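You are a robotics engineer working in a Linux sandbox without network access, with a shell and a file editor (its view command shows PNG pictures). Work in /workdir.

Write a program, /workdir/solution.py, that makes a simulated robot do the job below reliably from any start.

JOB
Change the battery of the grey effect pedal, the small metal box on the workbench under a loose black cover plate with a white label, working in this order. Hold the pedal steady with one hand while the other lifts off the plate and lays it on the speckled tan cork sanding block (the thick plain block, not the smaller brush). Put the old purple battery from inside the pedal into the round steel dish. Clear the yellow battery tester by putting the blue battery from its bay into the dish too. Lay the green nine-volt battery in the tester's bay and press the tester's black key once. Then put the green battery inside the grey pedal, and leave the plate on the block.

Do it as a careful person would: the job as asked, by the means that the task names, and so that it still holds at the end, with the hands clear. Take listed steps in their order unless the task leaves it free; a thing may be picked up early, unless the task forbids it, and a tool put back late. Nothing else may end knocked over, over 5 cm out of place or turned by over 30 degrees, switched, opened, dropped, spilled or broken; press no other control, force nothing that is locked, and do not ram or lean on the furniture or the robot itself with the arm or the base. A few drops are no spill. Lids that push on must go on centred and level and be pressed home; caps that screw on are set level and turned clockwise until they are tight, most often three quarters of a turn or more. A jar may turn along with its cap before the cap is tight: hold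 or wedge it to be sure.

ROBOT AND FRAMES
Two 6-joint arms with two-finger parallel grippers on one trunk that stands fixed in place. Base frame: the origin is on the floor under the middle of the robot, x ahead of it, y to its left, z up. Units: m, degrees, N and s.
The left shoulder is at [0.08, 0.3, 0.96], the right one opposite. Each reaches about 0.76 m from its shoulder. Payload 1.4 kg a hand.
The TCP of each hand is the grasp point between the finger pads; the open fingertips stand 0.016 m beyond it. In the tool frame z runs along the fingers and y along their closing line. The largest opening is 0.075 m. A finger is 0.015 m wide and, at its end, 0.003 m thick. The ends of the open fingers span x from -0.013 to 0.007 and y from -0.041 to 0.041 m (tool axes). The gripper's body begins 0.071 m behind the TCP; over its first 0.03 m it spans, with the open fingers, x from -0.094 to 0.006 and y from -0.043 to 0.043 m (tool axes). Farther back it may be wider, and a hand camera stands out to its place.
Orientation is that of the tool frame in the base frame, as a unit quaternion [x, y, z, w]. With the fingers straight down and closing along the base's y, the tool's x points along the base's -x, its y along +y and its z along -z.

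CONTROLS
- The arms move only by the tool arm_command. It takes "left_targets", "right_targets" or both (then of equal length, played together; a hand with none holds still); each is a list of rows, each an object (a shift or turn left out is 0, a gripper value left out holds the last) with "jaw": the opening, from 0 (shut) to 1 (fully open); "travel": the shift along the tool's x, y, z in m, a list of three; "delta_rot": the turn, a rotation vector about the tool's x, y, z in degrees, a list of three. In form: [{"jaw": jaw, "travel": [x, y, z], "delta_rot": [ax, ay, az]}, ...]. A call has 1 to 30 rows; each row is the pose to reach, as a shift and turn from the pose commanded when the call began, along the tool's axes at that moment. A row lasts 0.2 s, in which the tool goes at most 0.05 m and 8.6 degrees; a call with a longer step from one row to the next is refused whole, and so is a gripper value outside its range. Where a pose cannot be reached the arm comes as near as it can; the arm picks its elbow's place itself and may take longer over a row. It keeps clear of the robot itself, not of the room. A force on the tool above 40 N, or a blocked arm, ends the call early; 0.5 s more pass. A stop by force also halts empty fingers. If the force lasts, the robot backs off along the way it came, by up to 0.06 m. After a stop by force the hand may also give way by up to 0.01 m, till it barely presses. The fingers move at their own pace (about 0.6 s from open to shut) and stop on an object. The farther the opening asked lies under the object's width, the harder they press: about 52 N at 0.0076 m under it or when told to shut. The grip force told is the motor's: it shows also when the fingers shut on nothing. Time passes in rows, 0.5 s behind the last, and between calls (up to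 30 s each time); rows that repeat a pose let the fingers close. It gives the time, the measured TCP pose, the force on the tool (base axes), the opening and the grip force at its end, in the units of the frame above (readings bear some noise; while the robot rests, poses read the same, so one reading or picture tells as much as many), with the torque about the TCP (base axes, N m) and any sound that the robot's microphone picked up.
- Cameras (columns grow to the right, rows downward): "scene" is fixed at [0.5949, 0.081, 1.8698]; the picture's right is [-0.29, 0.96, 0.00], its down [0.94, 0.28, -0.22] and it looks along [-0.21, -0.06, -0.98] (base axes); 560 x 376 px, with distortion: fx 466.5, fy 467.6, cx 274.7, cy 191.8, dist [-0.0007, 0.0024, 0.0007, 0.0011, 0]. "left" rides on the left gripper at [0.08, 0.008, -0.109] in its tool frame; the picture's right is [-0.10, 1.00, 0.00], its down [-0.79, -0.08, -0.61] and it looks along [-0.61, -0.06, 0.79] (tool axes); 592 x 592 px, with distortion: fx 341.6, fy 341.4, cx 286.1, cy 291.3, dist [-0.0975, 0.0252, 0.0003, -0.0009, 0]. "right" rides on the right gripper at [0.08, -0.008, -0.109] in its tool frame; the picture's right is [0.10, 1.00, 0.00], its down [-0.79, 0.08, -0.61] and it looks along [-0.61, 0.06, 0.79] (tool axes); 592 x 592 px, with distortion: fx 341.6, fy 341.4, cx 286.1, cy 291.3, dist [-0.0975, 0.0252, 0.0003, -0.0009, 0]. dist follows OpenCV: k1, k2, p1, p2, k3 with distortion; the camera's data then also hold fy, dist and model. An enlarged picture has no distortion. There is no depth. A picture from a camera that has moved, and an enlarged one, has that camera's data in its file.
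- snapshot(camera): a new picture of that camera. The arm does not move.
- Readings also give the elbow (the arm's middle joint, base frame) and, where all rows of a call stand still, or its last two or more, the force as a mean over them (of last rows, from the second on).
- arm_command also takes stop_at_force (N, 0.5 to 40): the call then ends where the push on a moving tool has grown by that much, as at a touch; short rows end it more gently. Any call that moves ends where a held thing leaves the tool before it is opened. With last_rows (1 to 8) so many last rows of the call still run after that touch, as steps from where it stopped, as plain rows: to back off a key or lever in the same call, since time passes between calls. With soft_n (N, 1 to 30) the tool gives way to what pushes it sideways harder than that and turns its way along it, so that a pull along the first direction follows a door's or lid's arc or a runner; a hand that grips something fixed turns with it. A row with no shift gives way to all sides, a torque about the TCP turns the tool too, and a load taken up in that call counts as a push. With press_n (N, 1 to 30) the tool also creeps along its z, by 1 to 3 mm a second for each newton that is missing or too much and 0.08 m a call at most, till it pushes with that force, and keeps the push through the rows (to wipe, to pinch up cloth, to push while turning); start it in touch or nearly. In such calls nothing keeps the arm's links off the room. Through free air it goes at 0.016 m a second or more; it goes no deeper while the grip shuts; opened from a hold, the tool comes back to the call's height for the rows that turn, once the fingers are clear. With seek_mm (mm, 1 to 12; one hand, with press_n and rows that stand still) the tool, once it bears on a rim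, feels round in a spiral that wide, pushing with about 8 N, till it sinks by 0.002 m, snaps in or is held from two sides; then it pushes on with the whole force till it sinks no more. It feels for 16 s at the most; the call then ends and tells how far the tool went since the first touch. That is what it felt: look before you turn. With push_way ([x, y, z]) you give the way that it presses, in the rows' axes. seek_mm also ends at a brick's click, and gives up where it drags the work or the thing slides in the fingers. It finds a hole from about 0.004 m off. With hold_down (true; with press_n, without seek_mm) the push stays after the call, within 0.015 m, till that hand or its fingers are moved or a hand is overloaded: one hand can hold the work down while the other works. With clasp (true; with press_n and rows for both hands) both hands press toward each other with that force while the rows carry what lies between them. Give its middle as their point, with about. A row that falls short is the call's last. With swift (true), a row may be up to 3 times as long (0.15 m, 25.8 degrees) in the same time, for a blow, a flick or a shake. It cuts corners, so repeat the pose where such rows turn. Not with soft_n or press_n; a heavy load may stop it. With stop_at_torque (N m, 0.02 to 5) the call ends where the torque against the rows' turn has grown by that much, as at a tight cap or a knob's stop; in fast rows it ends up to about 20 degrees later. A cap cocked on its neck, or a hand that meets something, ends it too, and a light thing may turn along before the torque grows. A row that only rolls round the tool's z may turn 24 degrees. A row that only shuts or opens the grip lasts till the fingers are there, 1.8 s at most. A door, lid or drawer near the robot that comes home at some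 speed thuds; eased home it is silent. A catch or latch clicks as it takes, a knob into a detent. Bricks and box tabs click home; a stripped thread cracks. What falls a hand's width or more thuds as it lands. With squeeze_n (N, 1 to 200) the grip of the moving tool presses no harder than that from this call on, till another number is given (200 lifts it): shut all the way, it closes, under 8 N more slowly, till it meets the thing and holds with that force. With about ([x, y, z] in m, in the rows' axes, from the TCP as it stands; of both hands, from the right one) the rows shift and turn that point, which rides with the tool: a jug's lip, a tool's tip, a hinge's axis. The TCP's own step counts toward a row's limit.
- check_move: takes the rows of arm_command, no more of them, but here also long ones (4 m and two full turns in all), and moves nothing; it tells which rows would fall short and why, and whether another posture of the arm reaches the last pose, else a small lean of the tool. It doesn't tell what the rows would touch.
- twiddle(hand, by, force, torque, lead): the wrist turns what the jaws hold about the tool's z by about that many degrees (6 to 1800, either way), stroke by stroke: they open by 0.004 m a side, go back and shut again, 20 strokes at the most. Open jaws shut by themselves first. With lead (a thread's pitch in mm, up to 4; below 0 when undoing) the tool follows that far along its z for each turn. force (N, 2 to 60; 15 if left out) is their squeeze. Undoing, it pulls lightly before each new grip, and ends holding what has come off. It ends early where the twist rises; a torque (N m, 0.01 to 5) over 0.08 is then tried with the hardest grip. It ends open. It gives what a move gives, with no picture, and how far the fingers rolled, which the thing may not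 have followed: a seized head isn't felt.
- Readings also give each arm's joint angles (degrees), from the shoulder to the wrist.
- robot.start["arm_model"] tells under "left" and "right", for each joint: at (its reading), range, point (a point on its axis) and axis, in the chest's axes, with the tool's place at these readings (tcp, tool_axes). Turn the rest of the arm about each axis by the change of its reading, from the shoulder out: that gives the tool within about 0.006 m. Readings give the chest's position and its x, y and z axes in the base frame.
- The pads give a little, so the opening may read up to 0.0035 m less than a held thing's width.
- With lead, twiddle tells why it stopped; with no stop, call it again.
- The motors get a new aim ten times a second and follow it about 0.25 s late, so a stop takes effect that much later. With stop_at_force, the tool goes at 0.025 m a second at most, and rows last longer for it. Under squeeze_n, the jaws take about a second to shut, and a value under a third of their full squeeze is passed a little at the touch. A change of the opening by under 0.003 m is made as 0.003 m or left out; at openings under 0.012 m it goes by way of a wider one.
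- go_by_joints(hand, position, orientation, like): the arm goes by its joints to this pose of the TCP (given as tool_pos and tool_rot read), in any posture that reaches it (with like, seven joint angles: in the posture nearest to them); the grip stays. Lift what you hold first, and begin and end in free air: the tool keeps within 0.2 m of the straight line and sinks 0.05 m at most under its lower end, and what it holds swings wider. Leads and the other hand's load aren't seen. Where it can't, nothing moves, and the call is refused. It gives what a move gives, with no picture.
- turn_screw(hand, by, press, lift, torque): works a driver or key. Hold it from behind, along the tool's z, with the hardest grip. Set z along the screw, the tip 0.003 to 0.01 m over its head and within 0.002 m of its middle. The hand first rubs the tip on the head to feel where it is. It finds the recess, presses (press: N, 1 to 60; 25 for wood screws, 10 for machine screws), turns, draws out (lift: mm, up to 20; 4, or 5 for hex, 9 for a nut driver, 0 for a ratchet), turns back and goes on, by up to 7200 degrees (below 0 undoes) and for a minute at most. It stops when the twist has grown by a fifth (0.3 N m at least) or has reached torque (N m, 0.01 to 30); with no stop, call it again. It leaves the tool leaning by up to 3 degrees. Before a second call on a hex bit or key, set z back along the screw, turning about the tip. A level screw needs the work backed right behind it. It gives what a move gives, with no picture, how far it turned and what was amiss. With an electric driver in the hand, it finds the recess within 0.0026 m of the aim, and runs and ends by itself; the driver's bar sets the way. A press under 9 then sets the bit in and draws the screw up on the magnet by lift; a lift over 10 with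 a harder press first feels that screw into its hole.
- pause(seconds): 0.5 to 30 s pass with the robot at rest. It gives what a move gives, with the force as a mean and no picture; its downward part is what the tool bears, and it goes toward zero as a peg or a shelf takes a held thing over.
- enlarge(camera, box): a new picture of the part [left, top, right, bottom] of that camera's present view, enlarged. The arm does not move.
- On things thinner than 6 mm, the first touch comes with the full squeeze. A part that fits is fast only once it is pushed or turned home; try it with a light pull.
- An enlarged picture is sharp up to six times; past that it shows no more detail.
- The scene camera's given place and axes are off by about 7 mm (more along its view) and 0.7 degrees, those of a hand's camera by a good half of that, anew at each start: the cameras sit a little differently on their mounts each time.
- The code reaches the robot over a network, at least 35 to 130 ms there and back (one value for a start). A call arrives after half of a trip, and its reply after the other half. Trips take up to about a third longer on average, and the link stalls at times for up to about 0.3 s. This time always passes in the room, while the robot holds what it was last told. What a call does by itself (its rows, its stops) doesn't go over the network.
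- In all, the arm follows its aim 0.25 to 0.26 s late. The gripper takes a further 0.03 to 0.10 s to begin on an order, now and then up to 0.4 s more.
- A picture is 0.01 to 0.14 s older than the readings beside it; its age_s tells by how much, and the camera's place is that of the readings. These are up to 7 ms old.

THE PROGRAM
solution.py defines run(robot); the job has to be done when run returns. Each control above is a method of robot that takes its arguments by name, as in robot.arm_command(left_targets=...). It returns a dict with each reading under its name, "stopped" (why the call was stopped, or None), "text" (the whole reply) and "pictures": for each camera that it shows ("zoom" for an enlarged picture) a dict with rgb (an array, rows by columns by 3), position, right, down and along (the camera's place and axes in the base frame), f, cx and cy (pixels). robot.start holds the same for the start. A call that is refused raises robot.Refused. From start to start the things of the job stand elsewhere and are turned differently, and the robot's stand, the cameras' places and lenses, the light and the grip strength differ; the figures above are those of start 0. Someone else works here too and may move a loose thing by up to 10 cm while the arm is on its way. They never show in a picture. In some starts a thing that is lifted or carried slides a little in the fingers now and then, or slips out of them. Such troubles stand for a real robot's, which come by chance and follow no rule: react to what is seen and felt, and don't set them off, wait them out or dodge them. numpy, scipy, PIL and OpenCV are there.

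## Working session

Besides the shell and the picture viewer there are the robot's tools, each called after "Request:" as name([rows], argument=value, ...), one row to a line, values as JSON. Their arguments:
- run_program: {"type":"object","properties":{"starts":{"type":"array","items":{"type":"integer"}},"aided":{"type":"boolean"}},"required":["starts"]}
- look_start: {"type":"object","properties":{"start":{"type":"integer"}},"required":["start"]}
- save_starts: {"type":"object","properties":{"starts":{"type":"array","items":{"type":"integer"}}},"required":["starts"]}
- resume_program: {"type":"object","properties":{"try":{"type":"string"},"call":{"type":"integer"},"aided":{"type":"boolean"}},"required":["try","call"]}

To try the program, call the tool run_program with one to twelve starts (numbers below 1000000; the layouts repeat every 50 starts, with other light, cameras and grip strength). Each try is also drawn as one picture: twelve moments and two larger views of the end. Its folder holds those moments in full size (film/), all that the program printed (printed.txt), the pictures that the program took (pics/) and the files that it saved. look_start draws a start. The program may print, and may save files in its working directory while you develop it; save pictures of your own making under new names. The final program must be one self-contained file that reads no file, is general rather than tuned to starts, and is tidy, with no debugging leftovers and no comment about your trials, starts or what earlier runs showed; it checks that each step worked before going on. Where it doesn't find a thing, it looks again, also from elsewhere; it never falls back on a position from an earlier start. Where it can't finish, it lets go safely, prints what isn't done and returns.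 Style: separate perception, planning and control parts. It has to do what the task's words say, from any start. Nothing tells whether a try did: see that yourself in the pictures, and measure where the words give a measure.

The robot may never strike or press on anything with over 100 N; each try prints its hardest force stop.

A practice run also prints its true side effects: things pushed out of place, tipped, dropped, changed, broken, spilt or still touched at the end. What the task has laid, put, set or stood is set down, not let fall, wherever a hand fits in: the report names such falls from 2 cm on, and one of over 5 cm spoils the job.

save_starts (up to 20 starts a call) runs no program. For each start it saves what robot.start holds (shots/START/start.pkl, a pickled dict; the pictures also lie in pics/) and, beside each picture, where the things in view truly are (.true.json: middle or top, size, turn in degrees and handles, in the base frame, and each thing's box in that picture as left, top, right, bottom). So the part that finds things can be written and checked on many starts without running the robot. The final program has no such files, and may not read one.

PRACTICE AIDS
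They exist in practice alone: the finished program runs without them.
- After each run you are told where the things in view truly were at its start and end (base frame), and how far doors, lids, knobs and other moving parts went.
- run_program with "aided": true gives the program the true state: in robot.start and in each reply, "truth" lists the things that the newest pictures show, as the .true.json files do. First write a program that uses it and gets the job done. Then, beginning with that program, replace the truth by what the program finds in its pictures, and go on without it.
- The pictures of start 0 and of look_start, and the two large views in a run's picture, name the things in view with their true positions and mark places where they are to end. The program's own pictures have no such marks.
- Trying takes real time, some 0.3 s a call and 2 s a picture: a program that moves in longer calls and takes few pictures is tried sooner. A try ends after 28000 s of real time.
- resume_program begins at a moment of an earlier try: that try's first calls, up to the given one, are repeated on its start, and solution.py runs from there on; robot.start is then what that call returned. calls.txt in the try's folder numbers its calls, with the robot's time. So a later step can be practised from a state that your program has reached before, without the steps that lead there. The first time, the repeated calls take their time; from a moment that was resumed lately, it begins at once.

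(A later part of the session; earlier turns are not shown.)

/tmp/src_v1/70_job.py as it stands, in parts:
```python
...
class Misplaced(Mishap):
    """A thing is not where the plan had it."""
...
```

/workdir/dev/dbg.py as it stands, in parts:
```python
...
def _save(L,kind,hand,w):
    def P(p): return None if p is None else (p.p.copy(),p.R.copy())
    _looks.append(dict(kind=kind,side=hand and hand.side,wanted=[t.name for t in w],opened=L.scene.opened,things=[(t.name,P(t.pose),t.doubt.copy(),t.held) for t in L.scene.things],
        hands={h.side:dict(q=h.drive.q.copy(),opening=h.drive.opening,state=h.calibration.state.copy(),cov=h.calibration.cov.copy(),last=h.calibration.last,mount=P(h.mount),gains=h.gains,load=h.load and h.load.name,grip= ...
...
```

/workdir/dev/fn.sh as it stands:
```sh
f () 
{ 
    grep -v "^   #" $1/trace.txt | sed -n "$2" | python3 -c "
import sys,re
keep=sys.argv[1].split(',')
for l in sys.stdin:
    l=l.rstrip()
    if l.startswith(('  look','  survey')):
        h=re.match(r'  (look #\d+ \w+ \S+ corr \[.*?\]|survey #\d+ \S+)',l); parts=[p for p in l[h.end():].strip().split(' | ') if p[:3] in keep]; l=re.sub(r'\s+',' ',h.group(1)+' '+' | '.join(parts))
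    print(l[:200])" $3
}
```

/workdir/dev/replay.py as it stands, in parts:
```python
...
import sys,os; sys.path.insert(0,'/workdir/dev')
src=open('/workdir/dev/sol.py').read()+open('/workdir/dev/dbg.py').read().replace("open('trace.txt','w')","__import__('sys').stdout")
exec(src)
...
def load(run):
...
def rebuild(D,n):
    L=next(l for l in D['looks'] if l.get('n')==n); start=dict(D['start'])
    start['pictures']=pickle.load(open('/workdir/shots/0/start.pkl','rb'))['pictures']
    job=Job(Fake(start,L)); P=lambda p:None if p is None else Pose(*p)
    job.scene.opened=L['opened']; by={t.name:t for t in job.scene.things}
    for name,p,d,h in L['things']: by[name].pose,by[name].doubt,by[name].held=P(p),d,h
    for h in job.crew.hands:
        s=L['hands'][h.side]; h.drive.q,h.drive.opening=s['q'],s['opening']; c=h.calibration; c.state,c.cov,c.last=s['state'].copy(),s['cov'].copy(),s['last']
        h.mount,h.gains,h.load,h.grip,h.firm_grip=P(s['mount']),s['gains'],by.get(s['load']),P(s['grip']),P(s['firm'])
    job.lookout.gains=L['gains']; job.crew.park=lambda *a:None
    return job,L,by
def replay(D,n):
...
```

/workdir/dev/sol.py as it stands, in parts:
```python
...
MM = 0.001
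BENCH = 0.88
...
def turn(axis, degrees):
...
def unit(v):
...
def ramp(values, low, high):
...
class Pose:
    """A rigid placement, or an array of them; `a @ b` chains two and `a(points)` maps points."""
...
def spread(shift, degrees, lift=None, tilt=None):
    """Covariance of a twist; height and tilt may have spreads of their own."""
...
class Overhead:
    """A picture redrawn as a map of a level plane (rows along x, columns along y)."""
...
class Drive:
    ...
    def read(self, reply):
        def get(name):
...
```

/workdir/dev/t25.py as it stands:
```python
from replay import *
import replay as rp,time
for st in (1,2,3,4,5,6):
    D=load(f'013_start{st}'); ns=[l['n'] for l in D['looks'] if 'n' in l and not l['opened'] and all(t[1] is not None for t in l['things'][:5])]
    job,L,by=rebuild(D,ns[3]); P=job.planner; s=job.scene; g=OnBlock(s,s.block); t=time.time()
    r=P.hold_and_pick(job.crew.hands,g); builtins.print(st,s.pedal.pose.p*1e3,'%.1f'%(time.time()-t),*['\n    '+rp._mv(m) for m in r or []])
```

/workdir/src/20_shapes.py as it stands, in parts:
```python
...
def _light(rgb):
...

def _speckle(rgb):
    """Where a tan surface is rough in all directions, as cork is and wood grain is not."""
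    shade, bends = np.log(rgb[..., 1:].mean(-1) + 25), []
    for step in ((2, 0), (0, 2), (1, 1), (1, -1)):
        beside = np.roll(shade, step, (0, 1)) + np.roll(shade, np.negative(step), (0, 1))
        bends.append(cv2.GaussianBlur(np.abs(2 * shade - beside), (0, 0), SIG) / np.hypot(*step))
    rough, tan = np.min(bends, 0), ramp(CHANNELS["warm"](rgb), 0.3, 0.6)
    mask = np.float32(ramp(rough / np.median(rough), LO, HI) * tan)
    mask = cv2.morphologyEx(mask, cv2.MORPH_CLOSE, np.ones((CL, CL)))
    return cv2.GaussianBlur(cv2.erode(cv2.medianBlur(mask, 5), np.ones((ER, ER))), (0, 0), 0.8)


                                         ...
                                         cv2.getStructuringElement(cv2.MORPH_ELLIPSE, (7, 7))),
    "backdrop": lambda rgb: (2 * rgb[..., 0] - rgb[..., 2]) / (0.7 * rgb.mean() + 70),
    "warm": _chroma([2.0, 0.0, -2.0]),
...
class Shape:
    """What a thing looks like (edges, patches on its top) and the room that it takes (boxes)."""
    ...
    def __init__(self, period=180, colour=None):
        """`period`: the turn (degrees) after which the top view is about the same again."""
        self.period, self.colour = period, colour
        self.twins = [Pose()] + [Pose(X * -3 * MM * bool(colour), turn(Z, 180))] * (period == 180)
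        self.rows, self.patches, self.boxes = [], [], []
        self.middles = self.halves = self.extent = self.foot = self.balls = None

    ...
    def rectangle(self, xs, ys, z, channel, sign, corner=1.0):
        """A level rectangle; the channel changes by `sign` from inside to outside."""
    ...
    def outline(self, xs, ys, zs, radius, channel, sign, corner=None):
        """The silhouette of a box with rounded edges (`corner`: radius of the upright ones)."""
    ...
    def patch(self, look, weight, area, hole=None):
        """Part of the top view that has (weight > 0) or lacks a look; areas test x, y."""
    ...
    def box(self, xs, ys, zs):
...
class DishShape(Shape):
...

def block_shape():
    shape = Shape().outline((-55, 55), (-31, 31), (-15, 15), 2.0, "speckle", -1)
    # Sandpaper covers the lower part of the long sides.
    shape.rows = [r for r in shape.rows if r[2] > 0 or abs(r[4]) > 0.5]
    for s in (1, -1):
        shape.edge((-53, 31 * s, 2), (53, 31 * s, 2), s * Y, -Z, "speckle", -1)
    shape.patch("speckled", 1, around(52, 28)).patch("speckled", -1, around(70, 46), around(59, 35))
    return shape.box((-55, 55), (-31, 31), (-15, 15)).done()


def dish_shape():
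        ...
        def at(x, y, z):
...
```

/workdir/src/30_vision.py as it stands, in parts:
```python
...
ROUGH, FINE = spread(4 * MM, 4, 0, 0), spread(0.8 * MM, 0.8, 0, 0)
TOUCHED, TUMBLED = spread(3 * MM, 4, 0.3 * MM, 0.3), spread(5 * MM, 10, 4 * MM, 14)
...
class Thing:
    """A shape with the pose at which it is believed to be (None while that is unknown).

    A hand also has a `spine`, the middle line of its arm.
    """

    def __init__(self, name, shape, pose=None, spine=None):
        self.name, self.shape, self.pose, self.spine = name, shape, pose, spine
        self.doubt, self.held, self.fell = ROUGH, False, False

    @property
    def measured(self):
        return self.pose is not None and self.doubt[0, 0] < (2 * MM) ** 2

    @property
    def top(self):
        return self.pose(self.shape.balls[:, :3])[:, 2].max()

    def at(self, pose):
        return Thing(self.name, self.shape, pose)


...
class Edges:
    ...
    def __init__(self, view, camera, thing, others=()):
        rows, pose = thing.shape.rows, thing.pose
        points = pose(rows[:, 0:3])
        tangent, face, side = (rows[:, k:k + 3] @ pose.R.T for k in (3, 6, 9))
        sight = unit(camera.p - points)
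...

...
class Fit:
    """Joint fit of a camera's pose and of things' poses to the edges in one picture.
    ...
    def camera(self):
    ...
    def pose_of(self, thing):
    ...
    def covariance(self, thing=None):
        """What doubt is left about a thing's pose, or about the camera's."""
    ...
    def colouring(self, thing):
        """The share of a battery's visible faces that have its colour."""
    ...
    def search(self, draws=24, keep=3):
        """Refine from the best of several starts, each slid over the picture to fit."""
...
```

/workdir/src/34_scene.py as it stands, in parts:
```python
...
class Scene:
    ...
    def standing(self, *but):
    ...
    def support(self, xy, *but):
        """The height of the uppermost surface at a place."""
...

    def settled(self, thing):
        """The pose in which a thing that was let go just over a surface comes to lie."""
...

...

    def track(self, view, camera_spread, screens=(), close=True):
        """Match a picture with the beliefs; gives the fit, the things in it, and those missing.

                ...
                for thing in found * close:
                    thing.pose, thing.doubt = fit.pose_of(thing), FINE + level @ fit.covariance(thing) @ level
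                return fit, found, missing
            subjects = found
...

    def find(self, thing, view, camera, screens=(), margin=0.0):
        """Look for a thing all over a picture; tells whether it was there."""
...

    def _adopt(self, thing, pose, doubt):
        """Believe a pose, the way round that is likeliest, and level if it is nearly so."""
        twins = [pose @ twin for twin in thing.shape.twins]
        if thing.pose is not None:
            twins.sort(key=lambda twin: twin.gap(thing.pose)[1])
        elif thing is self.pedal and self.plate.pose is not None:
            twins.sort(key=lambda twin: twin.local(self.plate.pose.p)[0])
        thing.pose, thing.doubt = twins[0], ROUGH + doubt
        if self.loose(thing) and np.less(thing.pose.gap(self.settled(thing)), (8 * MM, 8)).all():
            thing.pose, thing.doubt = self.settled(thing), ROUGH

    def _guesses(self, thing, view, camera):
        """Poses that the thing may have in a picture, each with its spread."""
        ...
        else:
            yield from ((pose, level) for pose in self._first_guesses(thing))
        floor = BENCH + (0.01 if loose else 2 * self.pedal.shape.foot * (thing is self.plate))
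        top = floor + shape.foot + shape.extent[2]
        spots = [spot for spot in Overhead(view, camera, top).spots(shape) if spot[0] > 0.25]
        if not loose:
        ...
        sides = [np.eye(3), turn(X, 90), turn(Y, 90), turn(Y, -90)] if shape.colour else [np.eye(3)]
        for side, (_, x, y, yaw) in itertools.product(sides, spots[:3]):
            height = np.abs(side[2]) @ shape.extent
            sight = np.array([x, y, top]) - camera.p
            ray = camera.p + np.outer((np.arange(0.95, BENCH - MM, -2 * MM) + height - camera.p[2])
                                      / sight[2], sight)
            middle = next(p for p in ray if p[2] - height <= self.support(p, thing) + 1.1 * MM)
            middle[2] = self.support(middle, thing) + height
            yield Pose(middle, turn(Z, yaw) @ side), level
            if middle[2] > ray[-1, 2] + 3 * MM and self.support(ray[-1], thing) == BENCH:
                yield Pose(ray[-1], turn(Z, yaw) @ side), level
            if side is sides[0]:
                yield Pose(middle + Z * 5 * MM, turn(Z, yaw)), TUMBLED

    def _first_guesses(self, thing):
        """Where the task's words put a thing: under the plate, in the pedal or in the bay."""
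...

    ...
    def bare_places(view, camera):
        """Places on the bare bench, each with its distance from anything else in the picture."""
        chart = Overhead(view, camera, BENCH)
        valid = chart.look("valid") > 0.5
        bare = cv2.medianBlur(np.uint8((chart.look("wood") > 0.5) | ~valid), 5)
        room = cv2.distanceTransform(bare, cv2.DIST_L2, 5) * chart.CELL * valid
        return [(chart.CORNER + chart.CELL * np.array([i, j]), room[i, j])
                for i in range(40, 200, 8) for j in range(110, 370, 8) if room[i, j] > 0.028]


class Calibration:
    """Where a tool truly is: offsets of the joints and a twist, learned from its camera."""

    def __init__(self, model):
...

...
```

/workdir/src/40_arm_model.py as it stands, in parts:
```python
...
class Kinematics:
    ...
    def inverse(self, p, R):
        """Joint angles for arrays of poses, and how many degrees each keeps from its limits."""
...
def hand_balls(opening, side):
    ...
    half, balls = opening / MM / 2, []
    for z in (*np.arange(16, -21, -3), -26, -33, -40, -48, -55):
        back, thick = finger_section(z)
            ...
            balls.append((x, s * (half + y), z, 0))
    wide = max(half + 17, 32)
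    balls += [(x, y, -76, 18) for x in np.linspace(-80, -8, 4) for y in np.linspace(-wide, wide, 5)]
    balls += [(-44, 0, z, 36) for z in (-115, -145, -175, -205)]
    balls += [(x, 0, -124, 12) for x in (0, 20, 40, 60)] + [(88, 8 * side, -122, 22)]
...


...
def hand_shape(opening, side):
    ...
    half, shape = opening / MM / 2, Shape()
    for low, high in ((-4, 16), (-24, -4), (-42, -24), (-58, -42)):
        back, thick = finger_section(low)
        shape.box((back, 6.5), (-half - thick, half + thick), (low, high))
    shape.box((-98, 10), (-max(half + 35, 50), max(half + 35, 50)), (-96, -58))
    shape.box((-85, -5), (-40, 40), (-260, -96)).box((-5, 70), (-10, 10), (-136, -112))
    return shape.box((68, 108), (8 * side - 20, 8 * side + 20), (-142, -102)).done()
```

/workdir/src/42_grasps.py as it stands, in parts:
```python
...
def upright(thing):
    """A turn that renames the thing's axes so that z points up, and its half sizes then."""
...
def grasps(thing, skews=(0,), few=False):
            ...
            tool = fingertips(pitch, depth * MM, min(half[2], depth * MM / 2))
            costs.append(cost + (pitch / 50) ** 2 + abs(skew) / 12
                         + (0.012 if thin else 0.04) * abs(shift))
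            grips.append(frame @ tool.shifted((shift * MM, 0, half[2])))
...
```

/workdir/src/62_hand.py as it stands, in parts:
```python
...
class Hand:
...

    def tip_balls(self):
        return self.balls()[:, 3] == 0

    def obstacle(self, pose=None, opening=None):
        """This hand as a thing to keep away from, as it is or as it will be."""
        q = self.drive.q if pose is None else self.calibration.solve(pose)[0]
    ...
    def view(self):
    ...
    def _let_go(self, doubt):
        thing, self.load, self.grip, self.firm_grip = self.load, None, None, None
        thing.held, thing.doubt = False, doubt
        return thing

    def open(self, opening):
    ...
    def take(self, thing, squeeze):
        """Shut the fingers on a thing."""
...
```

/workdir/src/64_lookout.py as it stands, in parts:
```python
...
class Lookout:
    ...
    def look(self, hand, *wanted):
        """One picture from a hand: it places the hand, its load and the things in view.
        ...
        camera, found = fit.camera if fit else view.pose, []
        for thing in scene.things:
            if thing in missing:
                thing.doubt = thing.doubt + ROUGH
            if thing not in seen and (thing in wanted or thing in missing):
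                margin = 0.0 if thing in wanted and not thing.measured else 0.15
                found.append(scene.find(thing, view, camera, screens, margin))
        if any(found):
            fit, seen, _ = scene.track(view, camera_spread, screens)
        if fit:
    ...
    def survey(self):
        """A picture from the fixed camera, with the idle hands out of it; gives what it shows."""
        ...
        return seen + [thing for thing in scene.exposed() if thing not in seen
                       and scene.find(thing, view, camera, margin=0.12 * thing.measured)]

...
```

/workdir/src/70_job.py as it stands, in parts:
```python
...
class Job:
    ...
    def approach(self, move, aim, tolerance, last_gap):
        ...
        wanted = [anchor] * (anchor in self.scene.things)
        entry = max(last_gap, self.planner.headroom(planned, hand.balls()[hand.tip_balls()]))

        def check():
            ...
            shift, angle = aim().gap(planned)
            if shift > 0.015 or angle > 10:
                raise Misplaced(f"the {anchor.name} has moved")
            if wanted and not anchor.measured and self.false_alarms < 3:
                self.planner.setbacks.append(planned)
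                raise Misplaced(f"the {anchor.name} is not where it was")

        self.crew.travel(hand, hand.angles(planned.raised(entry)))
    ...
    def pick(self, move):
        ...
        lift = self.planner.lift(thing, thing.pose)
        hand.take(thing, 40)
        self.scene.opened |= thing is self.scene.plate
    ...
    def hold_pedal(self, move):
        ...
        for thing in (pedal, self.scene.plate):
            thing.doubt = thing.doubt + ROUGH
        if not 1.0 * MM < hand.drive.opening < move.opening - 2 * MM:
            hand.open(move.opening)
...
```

```bash
cd /workdir/runs; . ../dev/fn.sh; f 016_start6 '/MOVE blue/,/MOVE green/p' blu,tes | head -32; echo; f 016_start8 '/MOVE blue/,/MOVE green/p' blu | head -50; f 016_start8 '/approach left plate/,/approach left block/p' pla,ped | head -24
```

```text
MOVE blue battery
INSPECT blue battery
look #89 right 0.6s corr [ 2.6 -2.6 0.9 0.2 0. 0.3] tes 0.89/219 e[18.4 9.8 0. ]0 | blu 0.79/50 e[15.5 12.8 5. ]-180
 plan 1.1s ('left blue battery cost 2.56 at [ 560.3 -110.9  923.5] yaw -10 pitch 55 roll 0 open 68', '->', 'dish', '')
 approach left blue battery cost 2.56 at [ 560.3 -110.9  923.5] yaw -10 pitch 55 roll 0 open 68
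look #93 left 3.7s corr [ 0.1 1.4 -0.7 -0.1 0.7 0.3] tes 0.85/119 e[17.6 8.1 0. ]0 | blu 0.75/39 e[24.2 16.7 5. ]-179
look #95 left 3.2s corr [-2.8 -0.8 0. 0. 0. -0.2] tes 0.60/112 e[19.6 8.9 0. ]0 | blu? 0.43/39 e[11.2 15.1 5. ]-179
PRINT Trying again: the blue battery is not where it was.
survey #97 0.9s tes 0.81/176 e[19.6 8.9 0. ]0 | blu 0.96/50 e[11.2 15.1 5. ]-179
MOVE blue battery
INSPECT blue battery
look #99 right 0.5s corr [-0.5 -0.9 0. 0. 0.1 0.2] tes 0.90/220 e[19.1 10. 0. ]1 | blu 0.78/50 e[16.2 12.8 5. ]-179
 plan 0.8s ('left blue battery cost 5.23 at [ 560.9 -111.   923.5] yaw -9 pitch 55 roll 0 open 68', '->', 'dish', '')
 approach left blue battery cost 5.23 at [ 560.9 -111.   923.5] yaw -9 pitch 55 roll 0 open 68
look #102 left 2.8s corr [ 1.2 0.3 -0.6 0. 0.2 0.1] tes 0.83/117 e[16.9 8.6 0. ]0 | blu 0.76/25 e[19.6 16.5 5. ]-179
look #104 left 3.4s corr [-0.2 -1.1 -1.4 -0.1 -0.2 -0. ] tes 0.64/168 e[16.3 10.1 -0. ]1 | blu? 0.52/25 e[22.5 10.9 0.5]-164
PRINT Trying again: the blue battery has moved.
survey #106 1.3s tes 0.81/176 e[16.3 10.1 -0. ]1 | blu 0.72/50 e[22.5 10.9 0.5]-164
MOVE blue battery
INSPECT blue battery
look #108 right 0.5s corr [ 0.1 0.7 0.5 0.2 0. -0.2] tes 0.90/220 e[17.5 10.1 0. ]0 | blu 0.88/44 e[18.8 13.5 0.5]-178
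 plan 1.1s ('right blue battery cost 3.79 at [ 568.1 -114.6  923.7] yaw 2 pitch 25 roll 0 open 57', '->', 'bench', (np.float64(1.2536499938945784), array([ 0.5, -0.1]), 0))
 approach right blue battery cost 3.79 at [ 568.1 -114.6  923.7] yaw 2 pitch 25 roll 0 open 57
look #111 right 0.7s corr [-0.1 1.1 0.7 -0.3 -0.1 -0. ] tes 0.91/220 e[17.7 10. -0. ]0 | blu 0.89/36 e[19. 9.9 0.5]2
look #113 right 0.8s corr [ 0. 1.9 0.4 -0.1 -0.1 0.1] tes 0.88/196 e[17.9 9.3 -0. ]-0 | blu 0.92/36 e[19.3 9.2 0.5]2
  steer miss [-2.6 -0.6 -2.4 -0.6] angle 0.8
look #116 right 0.7s corr [-0.2 0.2 -0.6 -0.1 -0.1 -0. ] tes 0.88/202 e[18. 9.4 -0. ]-0 | blu 0.93/36 e[19.5 9.2 0.5]1
  steer miss [ 0.   1.  -0.4 -0.4] angle 1.1
  lowered; off by [-0.7 -0.5 -1.2] (np.float64(0.002999999999974072), np.float64(0.0015000000000086426)) {}
look #120 right 0.6s corr [-0.3 0.3 0.6 -0. -0. -0.1] tes 0.88/88 e[17. 9.7 -0. ]0 | blu* 0.98/36 e[17.2 8.6 0.5]-0
     grip [ 6.  -1.6 19.2]  yaw 2 pitch 25 roll -1 load tilt [ 1.5 -1.1]
 approach right bench cost 1.25 at [ 470.5 -151.2  908.3] yaw 90 pitch 26 roll 0 open 52

MOVE blue battery
INSPECT blue battery
look #149 right 0.9s corr [ 1.7 -1. -0.1 0.1 0.4 0. ] blu 0.93/30 e[-5. -6.3 0.5]0
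 plan 0.2s ('right blue battery cost 4.01 at [ 539.4 -181.4  921.8] yaw 0 pitch 50 roll -0 open 68', '->', 'dish', '')
 approach right blue battery cost 4.01 at [ 539.4 -181.4  921.8] yaw 0 pitch 50 roll -0 open 68
look #152 right 0.5s corr [-0.7 -0.3 -0.2 -0.1 -0.4 0.1] blu 0.73/34 e[-4.6 -6.4 0.5]-0
look #154 right 3.3s corr [ 0.4 0.2 0.4 -0. 0.2 0. ] blu 0.78/32 e[-5.6 -2.8 3.9]-53
PRINT Trying again: the blue battery has moved.
survey #157 2.4s blu 0.97/33 e[-4.1 -4.7 0.5]-1
MOVE blue battery
INSPECT blue battery
look #159 right 0.7s corr [ 0.6 -0.4 0.5 0.2 0.4 -0.1] blu 0.95/39 e[-4.7 -6.6 0.5]-0
 plan 0.2s ('right blue battery cost 4.01 at [ 539.6 -181.5  921.8] yaw -0 pitch 50 roll -0 open 57', '->', 'dish', '')
 approach right blue battery cost 4.01 at [ 539.6 -181.5  921.8] yaw -0 pitch 50 roll -0 open 57
look #162 right 0.4s corr [-1.7 0.5 -0.7 -0.3 -0.5 -0.1] blu 0.82/34 e[-4.3 -6.6 0.5]-1
look #164 right 0.4s corr [-0.2 1.1 0.9 -0.1 0.1 0.1] blu 0.60/34 e[-4.3 -6.9 0.5]-1
  steer miss [-1.2  1.3 -5.1 -0.5] angle 0.6
look #166 right 3.1s corr [ 0.1 0.7 -0. -0. 0. -0. ] blu 0.78/40 e[ 2.1 -13.9 3.6]54
PRINT Trying again: the blue battery has moved.
survey #169 2.2s blu 0.97/33 e[-4.1 -5. 0.5]-1
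MOVE blue battery
INSPECT blue battery
look #171 right 0.9s corr [ 1.5 -2.2 -0.3 0.1 0.4 -0.2] blu 0.94/39 e[-4.5 -6.9 0.5]-0
 plan 0.1s ('right blue battery cost 3.97 at [ 538.9 -181.9  921. ] yaw -0 pitch 55 roll -0 open 57', '->', 'dish', '')
 approach right blue battery cost 3.97 at [ 538.9 -181.9  921. ] yaw -0 pitch 55 roll -0 open 57
look #173 right 0.4s corr [-1.9 -0.1 -0.4 0.1 -0.7 -0.2] blu 0.84/34 e[-4.5 -7.1 0.5]-1
look #175 right 0.6s corr [ 0.1 1.4 0.7 -0.2 0.1 0.1] blu 0.87/34 e[-4. -7.4 0.5]-1
  steer miss [-2.1 -1.9 -5.8 -0. ] angle 0.4
look #180 right 0.7s corr [-0.3 0.4 0.1 -0. 0. 0.1] blu 0.67/34 e[-3.8 -7.5 0.5]-0
  steer miss [-0.4  0.8  0.5 -0. ] angle 0.1
  lowered; off by [1.1 0.1 0.2] (np.float64(0.0029999999999966095), np.float64(0.00150000000000113)) {}
look #184 right 0.7s corr [ 0.2 0.4 -0.7 -0. 0.2 -0.1] blu* 0.98/36 e[-3.3 -8. -0.6]-1
     grip [11.1 -1.6 17.4]  yaw -0 pitch 54 roll -0 load tilt [ 0.2 -4.2]
 approach right dish cost 0.55 at [568.9 121.6 920.7] yaw 30 pitch 58 roll 0 open 52
look #186 right 0.6s corr [-0.5 -2.7 -2.8 -0. 0.1 -0.1] blu* 0.56/35 e[-5. -6.5 0.8]-1
     grip [10.2 -1.5 17. ]  yaw 30 pitch 61 roll 1 load tilt [-0.5  5.1]
look #188 right 0.6s corr [-0. -0.2 0.2 0. 0.1 -0. ] blu* 0.56/34 e[-5.8 -6.5 1.2]-0
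     grip [10.3 -1.2 16.2]  yaw 30 pitch 58 roll 0 load tilt [0.3 2.6]
  steer miss [ 1.5  1.4 -4.   0.3] angle 0.3
  lowered; off by [1.7 0.9 1.6] () {'push': 0.004, 'slack': 0.003}
INSPECT blue battery
look #194 left 0.7s corr [-0.5 2.5 -1.8 -0.2 0.1 -0.2] blu 0.79/50 e[-4.3 -7.7 0.1]1
MOVE green battery
 approach left plate cost 4.47 at [439.1 -21.6 937.9] yaw -1 pitch 45 roll 0 open 75
look #25 left 1.2s corr [ 8.6 3.6 -5.6 1.2 0.4 -1.1] pla 0.78/206 e[-3.1 -7.8 0.5]-0 | ped 0.92/94 e[-0.8 -8.6 0. ]-1
look #27 left 1.2s corr [ 0.9 0.5 0.1 0.1 -0.1 0.1] pla 0.80/206 e[-3.1 -7.8 0.5]-0 | ped 0.91/109 e[-0.7 -8.5 0. ]-1
  steer miss [-1.3 -1.1  1.   0. ] angle 0.2
look #30 left 1.3s corr [ 0. -0. -0.2 0. 0. -0. ] pla 0.83/206 e[-3.1 -7.8 0.5]-0 | ped 0.92/113 e[-0.5 -8.4 0. ]-1
  steer miss [ 0.2 -0.4  1.4 -0. ] angle 0.5
  lowered; off by [ 5.5 -1.8  7.8] (0.0, np.float64(0.0030000000024979676)) {}
PRINT Trying again: the fingers do not get round the plate.
MOVE plate
INSPECT plate
look #38 right 1.3s corr [ 1.8 -1.1 -0.8 -0.1 0.1 0. ] pla 0.91/206 e[-5.4 -6.4 0.3]-1 | ped 0.86/135 e[-4.7 -6.3 0. ]0
INSPECT pedal
look #40 right 0.8s corr [-0.9 1.2 0.4 0. -0. 0.1] pla 0.92/206 e[-5.1 -6.6 0.3]-1 | ped 0.89/130 e[-4.5 -6.5 0. ]0
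 approach right pedal cost 3.67 at [568.3 -66.5 936.3] yaw 62 pitch 50 roll 0 open 22
look #42 right 0.7s corr [-1.2 -1.2 -1.3 0.5 0.3 -0.1] pla 0.81/168 e[-4.7 -7.5 -0.1]-0 | ped 0.89/127 e[-4.7 -5.8 0. ]0
look #44 right 0.6s corr [ 1.5 -1.6 0.8 -0.1 -0. -0.1] pla 0.79/160 e[-5. -6.9 -0.1]-0 | ped 0.91/124 e[-5.2 -5.1 0. ]0
  steer miss [ 3.9  1.  -9.7  0.2] angle 0.8
look #50 right 0.5s corr [-0.2 0.3 -0.1 0. 0. -0. ] pla 0.77/168 e[-4.9 -7.5 -0.2]-0 | ped 0.89/109 e[-5.2 -5.3 0. ]-0
  steer miss [-1.9  0.8  2.6 -0.1] angle 0.7
look #55 right 0.7s corr [ 0.3 0.1 0.2 0. -0. -0. ] pla 0.78/166 e[-4.9 -7.7 -0.2]-0 | ped 0.91/109 e[-5.6 -5.2 0. ]-0
  steer miss [-0.6  0.5  3.1  0.1] angle 0.5
  lowered; off by [-0.1 -0.1  1.1] () {'slack': 0.0025}
 approach left plate cost 4.61 at [435.4 -26.6 938.9] yaw -0 pitch 25 roll 1 open 75
look #59 left 1.0s corr [-3.6 1.4 0.6 0. 0. 0.3] pla 0.86/206 e[-3.3 -6.3 -0.2]0 | ped 0.87/131 e[-3. -7.4 0. ]0
```

```bash
cd /workdir; python3 - <<'E'
def sub(f,a,b,n=1):
    s=open(f).read(); assert s.count(a)>=1,(f,a); open(f,'w').write(s.replace(a,b) if n==0 else s.replace(a,b,n))
def between(f,a,b,new):
    s=open(f).read(); i=s.index(a); j=s.index(b,i); open(f,'w').write(s[:i]+new+s[j:])
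S='src/20_shapes.py'; V='src/30_vision.py'; C='src/34_scene.py'; A='src/40_arm_model.py'; G='src/42_grasps.py'; L='src/64_lookout.py'; J='src/70_job.py'; H='src/62_hand.py'
between(S,"def _speckle(rgb):",'''    "backdrop"''','''def _cork(rgb):
    """Brightness with the dark specks of cork filled in."""
    return cv2.morphologyEx(_light(rgb), cv2.MORPH_CLOSE,
                            cv2.getStructuringElement(cv2.MORPH_ELLIPSE, (7, 7)))


def _speckle(rgb):
    """Where a tan surface is rough in all directions, as cork is and wood grain is not."""
    shade, bends = np.log(rgb[..., 2] + 20), []
    for step in ((2, 0), (0, 2), (1, 1), (1, -1)):
        beside = np.roll(shade, step, (0, 1)) + np.roll(shade, np.negative(step), (0, 1))
        bends.append(cv2.GaussianBlur(np.abs(2 * shade - beside), (0, 0), 1.5))
    rough, tan = np.min(bends, 0), ramp(CHANNELS["warm"](rgb), 0.3, 0.6)
    usual = np.median(rough[tan >= min(0.5, tan.max())])
    mask = cv2.morphologyEx(np.float32(ramp(rough / (usual + 1e-6), 1.7, 3.0) * tan),
                            cv2.MORPH_CLOSE, np.ones((7, 7)))
    mask = cv2.erode(cv2.medianBlur(mask, 5), np.ones((3, 3)))
    return cv2.GaussianBlur(mask, (0, 0), 0.8) + 0.5 * _cork(rgb)


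# Picture channels, each scaled so that a clear edge is a step of about 1.
CHANNELS = {
    "light": _light,
    "cork": _cork,
    "speckle": _speckle,
''')
between(S,"def block_shape():",'''    shape.patch("speckled", 1''','''def block_shape():
    """From above its bright top tells best, from low down its rough silhouette."""
    side = Shape().outline((-55, 55), (-31, 31), (-15, 15), 2.0, "speckle", -1)
    # Smooth sandpaper covers the lower part of the long sides.
    side.rows = [r for r in side.rows if r[2] > 0 or abs(r[4]) > 0.5]
    for s in (1, -1):
        side.edge((-53, 31 * s, 2), (53, 31 * s, 2), s * Y, -Z, "speckle", -1)
    shape = Shape().rectangle((-54.5, 54.5), (-30.5, 30.5), 14, "cork", -1, corner=4)
    shape.side_rows = np.array(side.rows)
''')
sub(S,"self.middles = self.halves = self.extent = self.foot = self.balls = None","self.side_rows = self.middles = self.halves = self.extent = self.foot = self.balls = None")
sub(V,'''        points = pose(rows[:, 0:3])
''','''        if thing.shape.side_rows is not None and unit(camera.p - pose.p)[2] < 0.56:
            rows = thing.shape.side_rows
        points = pose(rows[:, 0:3])
''')
sub(V,'''    A hand also has a `spine`, the middle line of its arm.
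''','''    `doubt` is that pose's covariance and `trust` the best match that a close picture gave it.
    A hand also has a `spine`, the middle line of its arm.
''')
sub(V,'''        self.doubt, self.held, self.fell = ROUGH, False, False
''','''        self.doubt, self.trust, self.held, self.fell = ROUGH, 0.0, False, False
''')
# scene
between(C,"    def settled(self, thing):","    def track(",'''    def floors(self, thing, pose):
        """Heights on which a thing may lie level: under its middle, and under all of it."""
        spots = [pose.p, *pose(np.array(list(itertools.product((-0.8, 0.8), repeat=3))) * thing.shape.extent)]
        heights = [self.support(spot, thing) for spot in spots]
        return sorted({heights[0], max(heights)})

    def settled(self, thing):
        """The level pose on a surface that is nearest to where the thing is believed to be."""
        axes, half = upright(thing)
        frame = thing.pose @ axes
        z = min(self.floors(thing, thing.pose) + half[2], key=lambda z: abs(z - frame.p[2]))
        return Pose((*frame.p[:2], z), turn(Z, frame.yaw)) @ axes.inverse()

    @staticmethod
    def borne_out(fit, thing):
        if fit.seen[thing.name] < 14:
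            return False
        if thing.shape.colour is None:
            return fit.quality(thing) >= 0.52
        return fit.quality(thing) >= 0.6 and fit.colouring(thing) > 0.3

''')
sub(C,'''                    thing.pose, thing.doubt = fit.pose_of(thing), FINE + level @ fit.covariance(thing) @ level
''','''                    thing.pose, thing.trust = fit.pose_of(thing), max(thing.trust, fit.quality(thing))
                    thing.doubt = FINE + level @ fit.covariance(thing) @ level
''')
between(C,"    def find(self","    def _adopt(",'''    def find(self, thing, view, camera, screens=(), least=0.0):
        """Look all over a picture for a match of at least this quality; tells if there is one."""
        others, best = self.standing(thing) + list(screens), (0, None)
        for pose, doubt in self._guesses(thing, view, camera):
            fit = Fit(view, spread(0, 0), [(thing.at(pose), doubt)], others, camera)
            fit.search(draws=16 if doubt is TUMBLED else 8, keep=2)
            quality, shown = fit.quality(thing), fit.shown[thing.name]
            merit = (quality * min(1, 0.7 + shown / 2) - 0.004 * fit.cost
                     - 0.12 * (doubt is TUMBLED) - 0.05 * (abs(pose.R[2, 2]) < 0.7))
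            if merit > best[0] and shown > 0.3 and quality >= least and self.borne_out(fit, thing):
                best = merit, fit
                if merit > 0.87:
                    break
        if best[1] is None:
            return False
        self._adopt(thing, best[1].pose_of(thing), best[1].covariance(thing))
        return True

''')
sub(C,"        thing.pose, thing.doubt = twins[0], ROUGH + doubt\n","        thing.pose, thing.doubt, thing.trust = twins[0], ROUGH + doubt, 0.0\n")
sub(C,"(8 * MM, 8)).all():","(6 * MM, 6)).all():")
between(C,"        if thing.pose is not None:\n            yield thing.pose, thing.doubt + level","        floor = BENCH",'''        yield from ((pose, level) for pose in self._first_guesses(thing))
        if thing.pose is not None:
            yield thing.pose, thing.doubt + level
''')
between(C,"        for side, (_, x, y, yaw) in itertools.product(sides","    def _first_guesses",'''        for side, (_, x, y, yaw) in itertools.product(sides, spots[:3]):
            R, height = turn(Z, yaw) @ side, np.abs(side[2]) @ shape.extent
            sight = np.array([x, y, top]) - camera.p

            def over(level_of_floor):
                return Pose(camera.p + sight * (level_of_floor + height - camera.p[2]) / sight[2], R)
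            floors = {floor for z in (BENCH, 0.895, 0.91, 0.925) for floor in self.floors(thing, over(z))}
            for floor in sorted(floors):
                if any(abs(floor - z) < MM for z in self.floors(thing, over(floor))):
                    yield over(floor), level
            if abs(side[2, 0]) < 0.5:
                yield over(np.mean(list(floors)) + 3 * MM), TUMBLED

''')
between(C,"        chart = Overhead(view, camera, BENCH)\n","\n\nclass Calibration",'''        chart = Overhead(view, camera, BENCH)
        valid, wood = chart.look("valid") > 0.5, chart.look("wood")
        bare = cv2.medianBlur(np.uint8((wood > 0.5) | ~valid), 5)
        room = cv2.distanceTransform(bare, cv2.DIST_L2, 5) * chart.CELL * valid
        # The bench begins at the row from which on most of what is in view is wood.
        share = wood[:, 40:-40].sum(1) / np.maximum(valid[:, 40:-40].sum(1), 1)
        edge = np.argmax(np.cumsum(0.4 - share[:140]))
        room = np.minimum(room, 0.7 * chart.CELL * (np.arange(len(room)) - edge)[:, None])
        return [(chart.CORNER + chart.CELL * np.array([i, j]), room[i, j])
                for i in range(40, 200, 8) for j in range(110, 370, 8) if room[i, j] > 0.028]
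''')
# lookout
between(L,"        for thing in scene.things:\n            if thing in missing:","        if any(found):",'''        for thing in scene.things:
            if thing in missing:
                thing.doubt, thing.trust = thing.doubt + ROUGH, min(thing.trust, 0.62)
            quality = fit.quality(thing) if thing in seen else 0.0
            if thing in missing or thing in wanted and quality < 0.8 + 0.06 * (thing.trust < 0.86):
                least = min(0.85, max(thing.trust, 0.62 * (thing not in wanted)) + 0.05)
                found.append(scene.find(thing, view, camera, screens, max(least, quality + 0.05)))
''')
sub(L,"margin=0.12 * thing.measured)]","least=0.68 * thing.measured)]")
sub(H,"        thing.held, thing.doubt = False, doubt\n","        thing.held, thing.doubt, thing.trust = False, doubt, 0.0\n")
sub(L,'''            thing.doubt = thing.doubt + ROUGH
        self.survey()''','''            thing.doubt, thing.trust = thing.doubt + ROUGH, 0.0
        self.survey()''')
# hand model
sub(A,"(*np.arange(16, -21, -3), -26, -33, -40, -48, -55):","(*np.arange(16, -21, -3), -26, -33, -40, -48, -55, -62, -71):")
sub(A,'''    wide = max(half + 17, 32)
    balls += [(x, y, -76, 18) for x in np.linspace(-80, -8, 4) for y in np.linspace(-wide, wide, 5)]
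''','''    balls += [(x, y, -84, 16) for x in np.linspace(-80, -8, 5) for y in np.linspace(-34, 34, 4)]
''')
sub(A,"((-4, 16), (-24, -4), (-42, -24), (-58, -42)):","((-4, 16), (-18, -4), (-32, -18), (-46, -32), (-72, -46)):")
sub(A,"shape.box((-98, 10), (-max(half + 35, 50), max(half + 35, 50)), (-96, -58))","shape.box((-96, 8), (-50, 50), (-100, -70))")
sub(A,"(-260, -96))","(-260, -100))")
sub(H,'''    def tip_balls(self):
        return self.balls()[:, 3] == 0
''','''    def tip_balls(self):
        """The points of the fingers and of their load."""
        balls = self.balls()
        return balls[balls[:, 3] == 0]
''')
sub(L,"hand.balls()[hand.tip_balls()]","hand.tip_balls()",0); sub(J,"hand.balls()[hand.tip_balls()]","hand.tip_balls()",0)
sub(G,'''            costs.append(cost + (pitch / 50) ** 2 + abs(skew) / 12
''','''            # Swung far ahead, the hand's camera has only a grazing view.
            costs.append(cost + (pitch / 50) ** 2 + (max(0, pitch - 30) / 12) ** 2 + abs(skew) / 12
''')
sub(J,"hand.take(thing, 40)","hand.take(thing, 60)")
sub(J,'''            if shift > 0.015 or angle > 10:
                raise Misplaced(f"the {anchor.name} has moved")
            if wanted and not anchor.measured and self.false_alarms < 3:
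                self.planner.setbacks.append(planned)
                raise Misplaced(f"the {anchor.name} is not where it was")
''','''            if shift > 0.015 or angle > 10 or wanted and not anchor.measured and self.false_alarms < 3:
                self.planner.setbacks.append(planned)
                raise Misplaced(f"the {anchor.name} is not where it was")
''')
D='dev/dbg.py'
sub(D,"t.doubt.copy(),t.held) for t in L.scene.things],","t.doubt.copy(),t.held) for t in L.scene.things],trust={t.name:t.trust for t in L.scene.things},")
sub('dev/replay.py',"    for h in job.crew.hands:\n","    for name,v in L.get('trust',{}).items(): by[name].trust=v\n    for h in job.crew.hands:\n")
E
grep -n "balls\[:, 2\]\|body" src/62_hand.py; dev/build.sh dev/dbg.py; cd dev; export OMP_NUM_THREADS=1 OPENBLAS_NUM_THREADS=1; (timeout 200 python3 t25.py >/tmp/o1 2>&1 & (timeout 100 python3 replay.py 016_start6 5 89; timeout 100 python3 replay.py 013_start1 134 139 143 148 152 157 175 177; timeout 100 python3 replay.py 016_start7 48 50; timeout 100 python3 replay.py 016_start3 39 43 45 51 57 59 ) > /tmp/o2 2>&1; wait); cat /tmp/o1; grep -v "grip" /tmp/o2 | sed -E 's/(pla|ped|dis|gre|pur)[*?]? [0-9.]+\/[0-9]+ e\[[^]]*\]-?[0-9]* ?\|? ?//g' | cut -c1-200
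```

```text
56:        fingers, body = balls[:, 3] == 0, (balls[:, 3] > 0) & (balls[:, 0] < 0) & (balls[:, 2] > -0.1)
57:        for part in (fingers & (balls[:, 1] > 0), fingers & (balls[:, 1] < 0), body):
87:        for part in (balls[:, 2] > -0.06, (balls[:, 2] <= -0.06) & (balls[:, 0] < 0), balls[:, 0] >= 0.02):
1 [527.8  25.8 904. ] 1.6 
    right pedal cost 2.02 at [580.3 -11.3 936.3] yaw 54 pitch 50 roll 0 open 22 
    left plate cost 3.56 at [446.4  31.7 939.1] yaw 0 pitch 30 roll 0 open 75
2 [477.5 -28.  904. ] 0.9 
    right pedal cost 0.99 at [537.1 -50.  934.3] yaw 90 pitch 50 roll 0 open 18 
    left plate cost 3.23 at [405.5 -21.1 939.3] yaw -1 pitch 20 roll 0 open 75
3 [525.3  34.8 904. ] 6.4 
    right pedal cost 2.81 at [578.2  -3.3 936.9] yaw 61 pitch 45 roll 0 open 26 
    left plate cost 4.30 at [443.2  41.7 938.8] yaw -1 pitch 35 roll 0 open 75
4 [522.2 -65.8 904. ] 5.8 
    right pedal cost 3.68 at [ 575.6 -103.1  933.5] yaw 61 pitch 55 roll 0 open 26 
    left plate cost 6.39 at [440.9 -58.6 938.8] yaw -1 pitch 35 roll 0 open 75
5 [457.7 -65.1 904. ] 2.0 
    right pedal cost 1.14 at [517.1 -87.7 934.3] yaw 90 pitch 50 roll 0 open 18 
    left plate cost 3.36 at [385.9 -57.8 939.2] yaw -1 pitch 25 roll 0 open 75
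6 [537.8  39.  904. ] 6.6 
    right pedal cost 2.79 at [591.4   1.9 934.9] yaw 62 pitch 45 roll 0 open 26 
    left plate cost 4.24 at [455.1  44.7 939.2] yaw 0 pitch 25 roll 0 open 75
  survey #5 7.1s tes 0.28/176 e[21.9  9.9  0. ]2 | blo 0.97/104 e[16.   7.3 -0. ]1 | blu 0.96/50 e[14.2 12.3  5. ]-180 | 
  look #89 right 1.0s corr [ 2.5 -2.3  1.   0.1  0.1  0.2] tes 0.89/220 e[18.2  9.7  0. ]0 | blu 0.87/36 e[19.2 13.3  0.5]-179 | 
  look #134 right 3.7s corr [ 0.4  0.4  0.3  0.3 -0.1  0.2] tes 0.87/214 e[ 9.  -4.1  0. ]-0 | blu 0.77/50 e[9.  0.5 1. ]-171 | 
  look #139 right 5.1s corr [-0.1  0.2  0.4  0.   0.1  0. ] tes 0.75/192 e[ 9.4 -4.5  0. ]0 | blu 0.71/22 e[ 55.6  20.5 -26.5]-175 | 
  look #143 right 4.3s corr [ 1.  -1.   0.4  0.3 -0.  -0.1] tes 0.88/198 e[ 8.8 -3.9  0. ]0 | blu 0.85/48 e[15.2  1.7 -4.9]-177 | 
Traceback (most recent call last):
  File "/workdir/dev/replay.py", line 32, in <module>
    for n in (map(int,sys.argv[2:]) if sys.argv[2:] else [l['n'] for l in D['looks'] if 'n' in l]): replay(D,n)
                                                                                                    ~~~~~~^^^^^
  File "/workdir/dev/replay.py", line 26, in replay
    job,L,by=rebuild(D,n); os.chdir('/tmp/rp')
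             ~~~~~~~^^^^^
  File "/workdir/dev/replay.py", line 14, in rebuild
    L=next(l for l in D['looks'] if l.get('n')==n); start=dict(D['start'])
StopIteration
  look #48 left 2.2s corr [-1.7 -0.2  3.7 -0.1 -0.1 -0.3] blo 0.73/54 e[-16.5   9.   -0. ]0 | 
  look #50 left 1.9s corr [-0.5  0.3  1.3 -0.  -0.1  0. ] blo 0.68/37 e[-18.6   9.9  -0. ]0 | 
  look #39 left 1.9s corr [-0.2 -1.9 -0.1 -0.  -0.6  0.4] blo 0.76/104 e[7.8 2.9 0. ]0 | 
  look #43 left 0.6s corr [ 1.4  0.6  1.   0.1 -0.1 -0.3] blo 0.90/90 e[8.1 2.3 0. ]0 | 
  look #45 left 1.4s corr [-0.1  1.4  0.1  0.   0.  -0.1] blo 0.22/72 e[8. 2. 0.]-0 | 
  look #51 left 1.7s corr [-0.6  1.1  0.3  0.  -0.  -0. ] blo 0.26/73 e[8.1 2.3 0. ]-0 | 
  look #57 left 1.6s corr [-5.   0.2  2.2  0.2 -0.4  0.4] blo 0.14/116 e[ 7.7  4.6 -0. ]-0 | 
  look #59 left 1.4s corr [-1.4  0.   0.2  0.  -0.1  0.1] blo 0.34/97 e[ 7.3  4.  -0. ]-0 | 
```

```bash
cd /workdir; wc -l src/*.py; ls runs | tail -5; cat dev/build.sh; cat dev/fn.sh
```

```text
   105 src/10_geometry.py
   264 src/20_shapes.py
   338 src/30_vision.py
    75 src/32_search.py
   229 src/34_scene.py
   130 src/40_arm_model.py
   130 src/41_goals.py
   310 src/42_grasps.py
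    94 src/60_drive.py
   199 src/62_hand.py
   153 src/64_lookout.py
   253 src/70_job.py
  2280 total
016_start3
016_start4
016_start6
016_start7
016_start8
#!/bin/bash
# build.sh [extra files]: concatenates src (and extras) into solution.py, and src alone into dev/sol.py
cd /workdir
cat src/*.py > dev/sol.py
cat src/*.py "$@" > solution.py
f () 
{ 
    grep -v "^   #" $1/trace.txt | sed -n "$2" | python3 -c "
import sys,re
keep=sys.argv[1].split(',')
for l in sys.stdin:
    l=l.rstrip()
    if l.startswith(('  look','  survey')):
        h=re.match(r'  (look #\d+ \w+ \S+ corr \[.*?\]|survey #\d+ \S+)',l); parts=[p for p in l[h.end():].strip().split(' | ') if p[:3] in keep]; l=re.sub(r'\s+',' ',h.group(1)+' '+' | '.join(parts))
    print(l[:200])" $3
}
```

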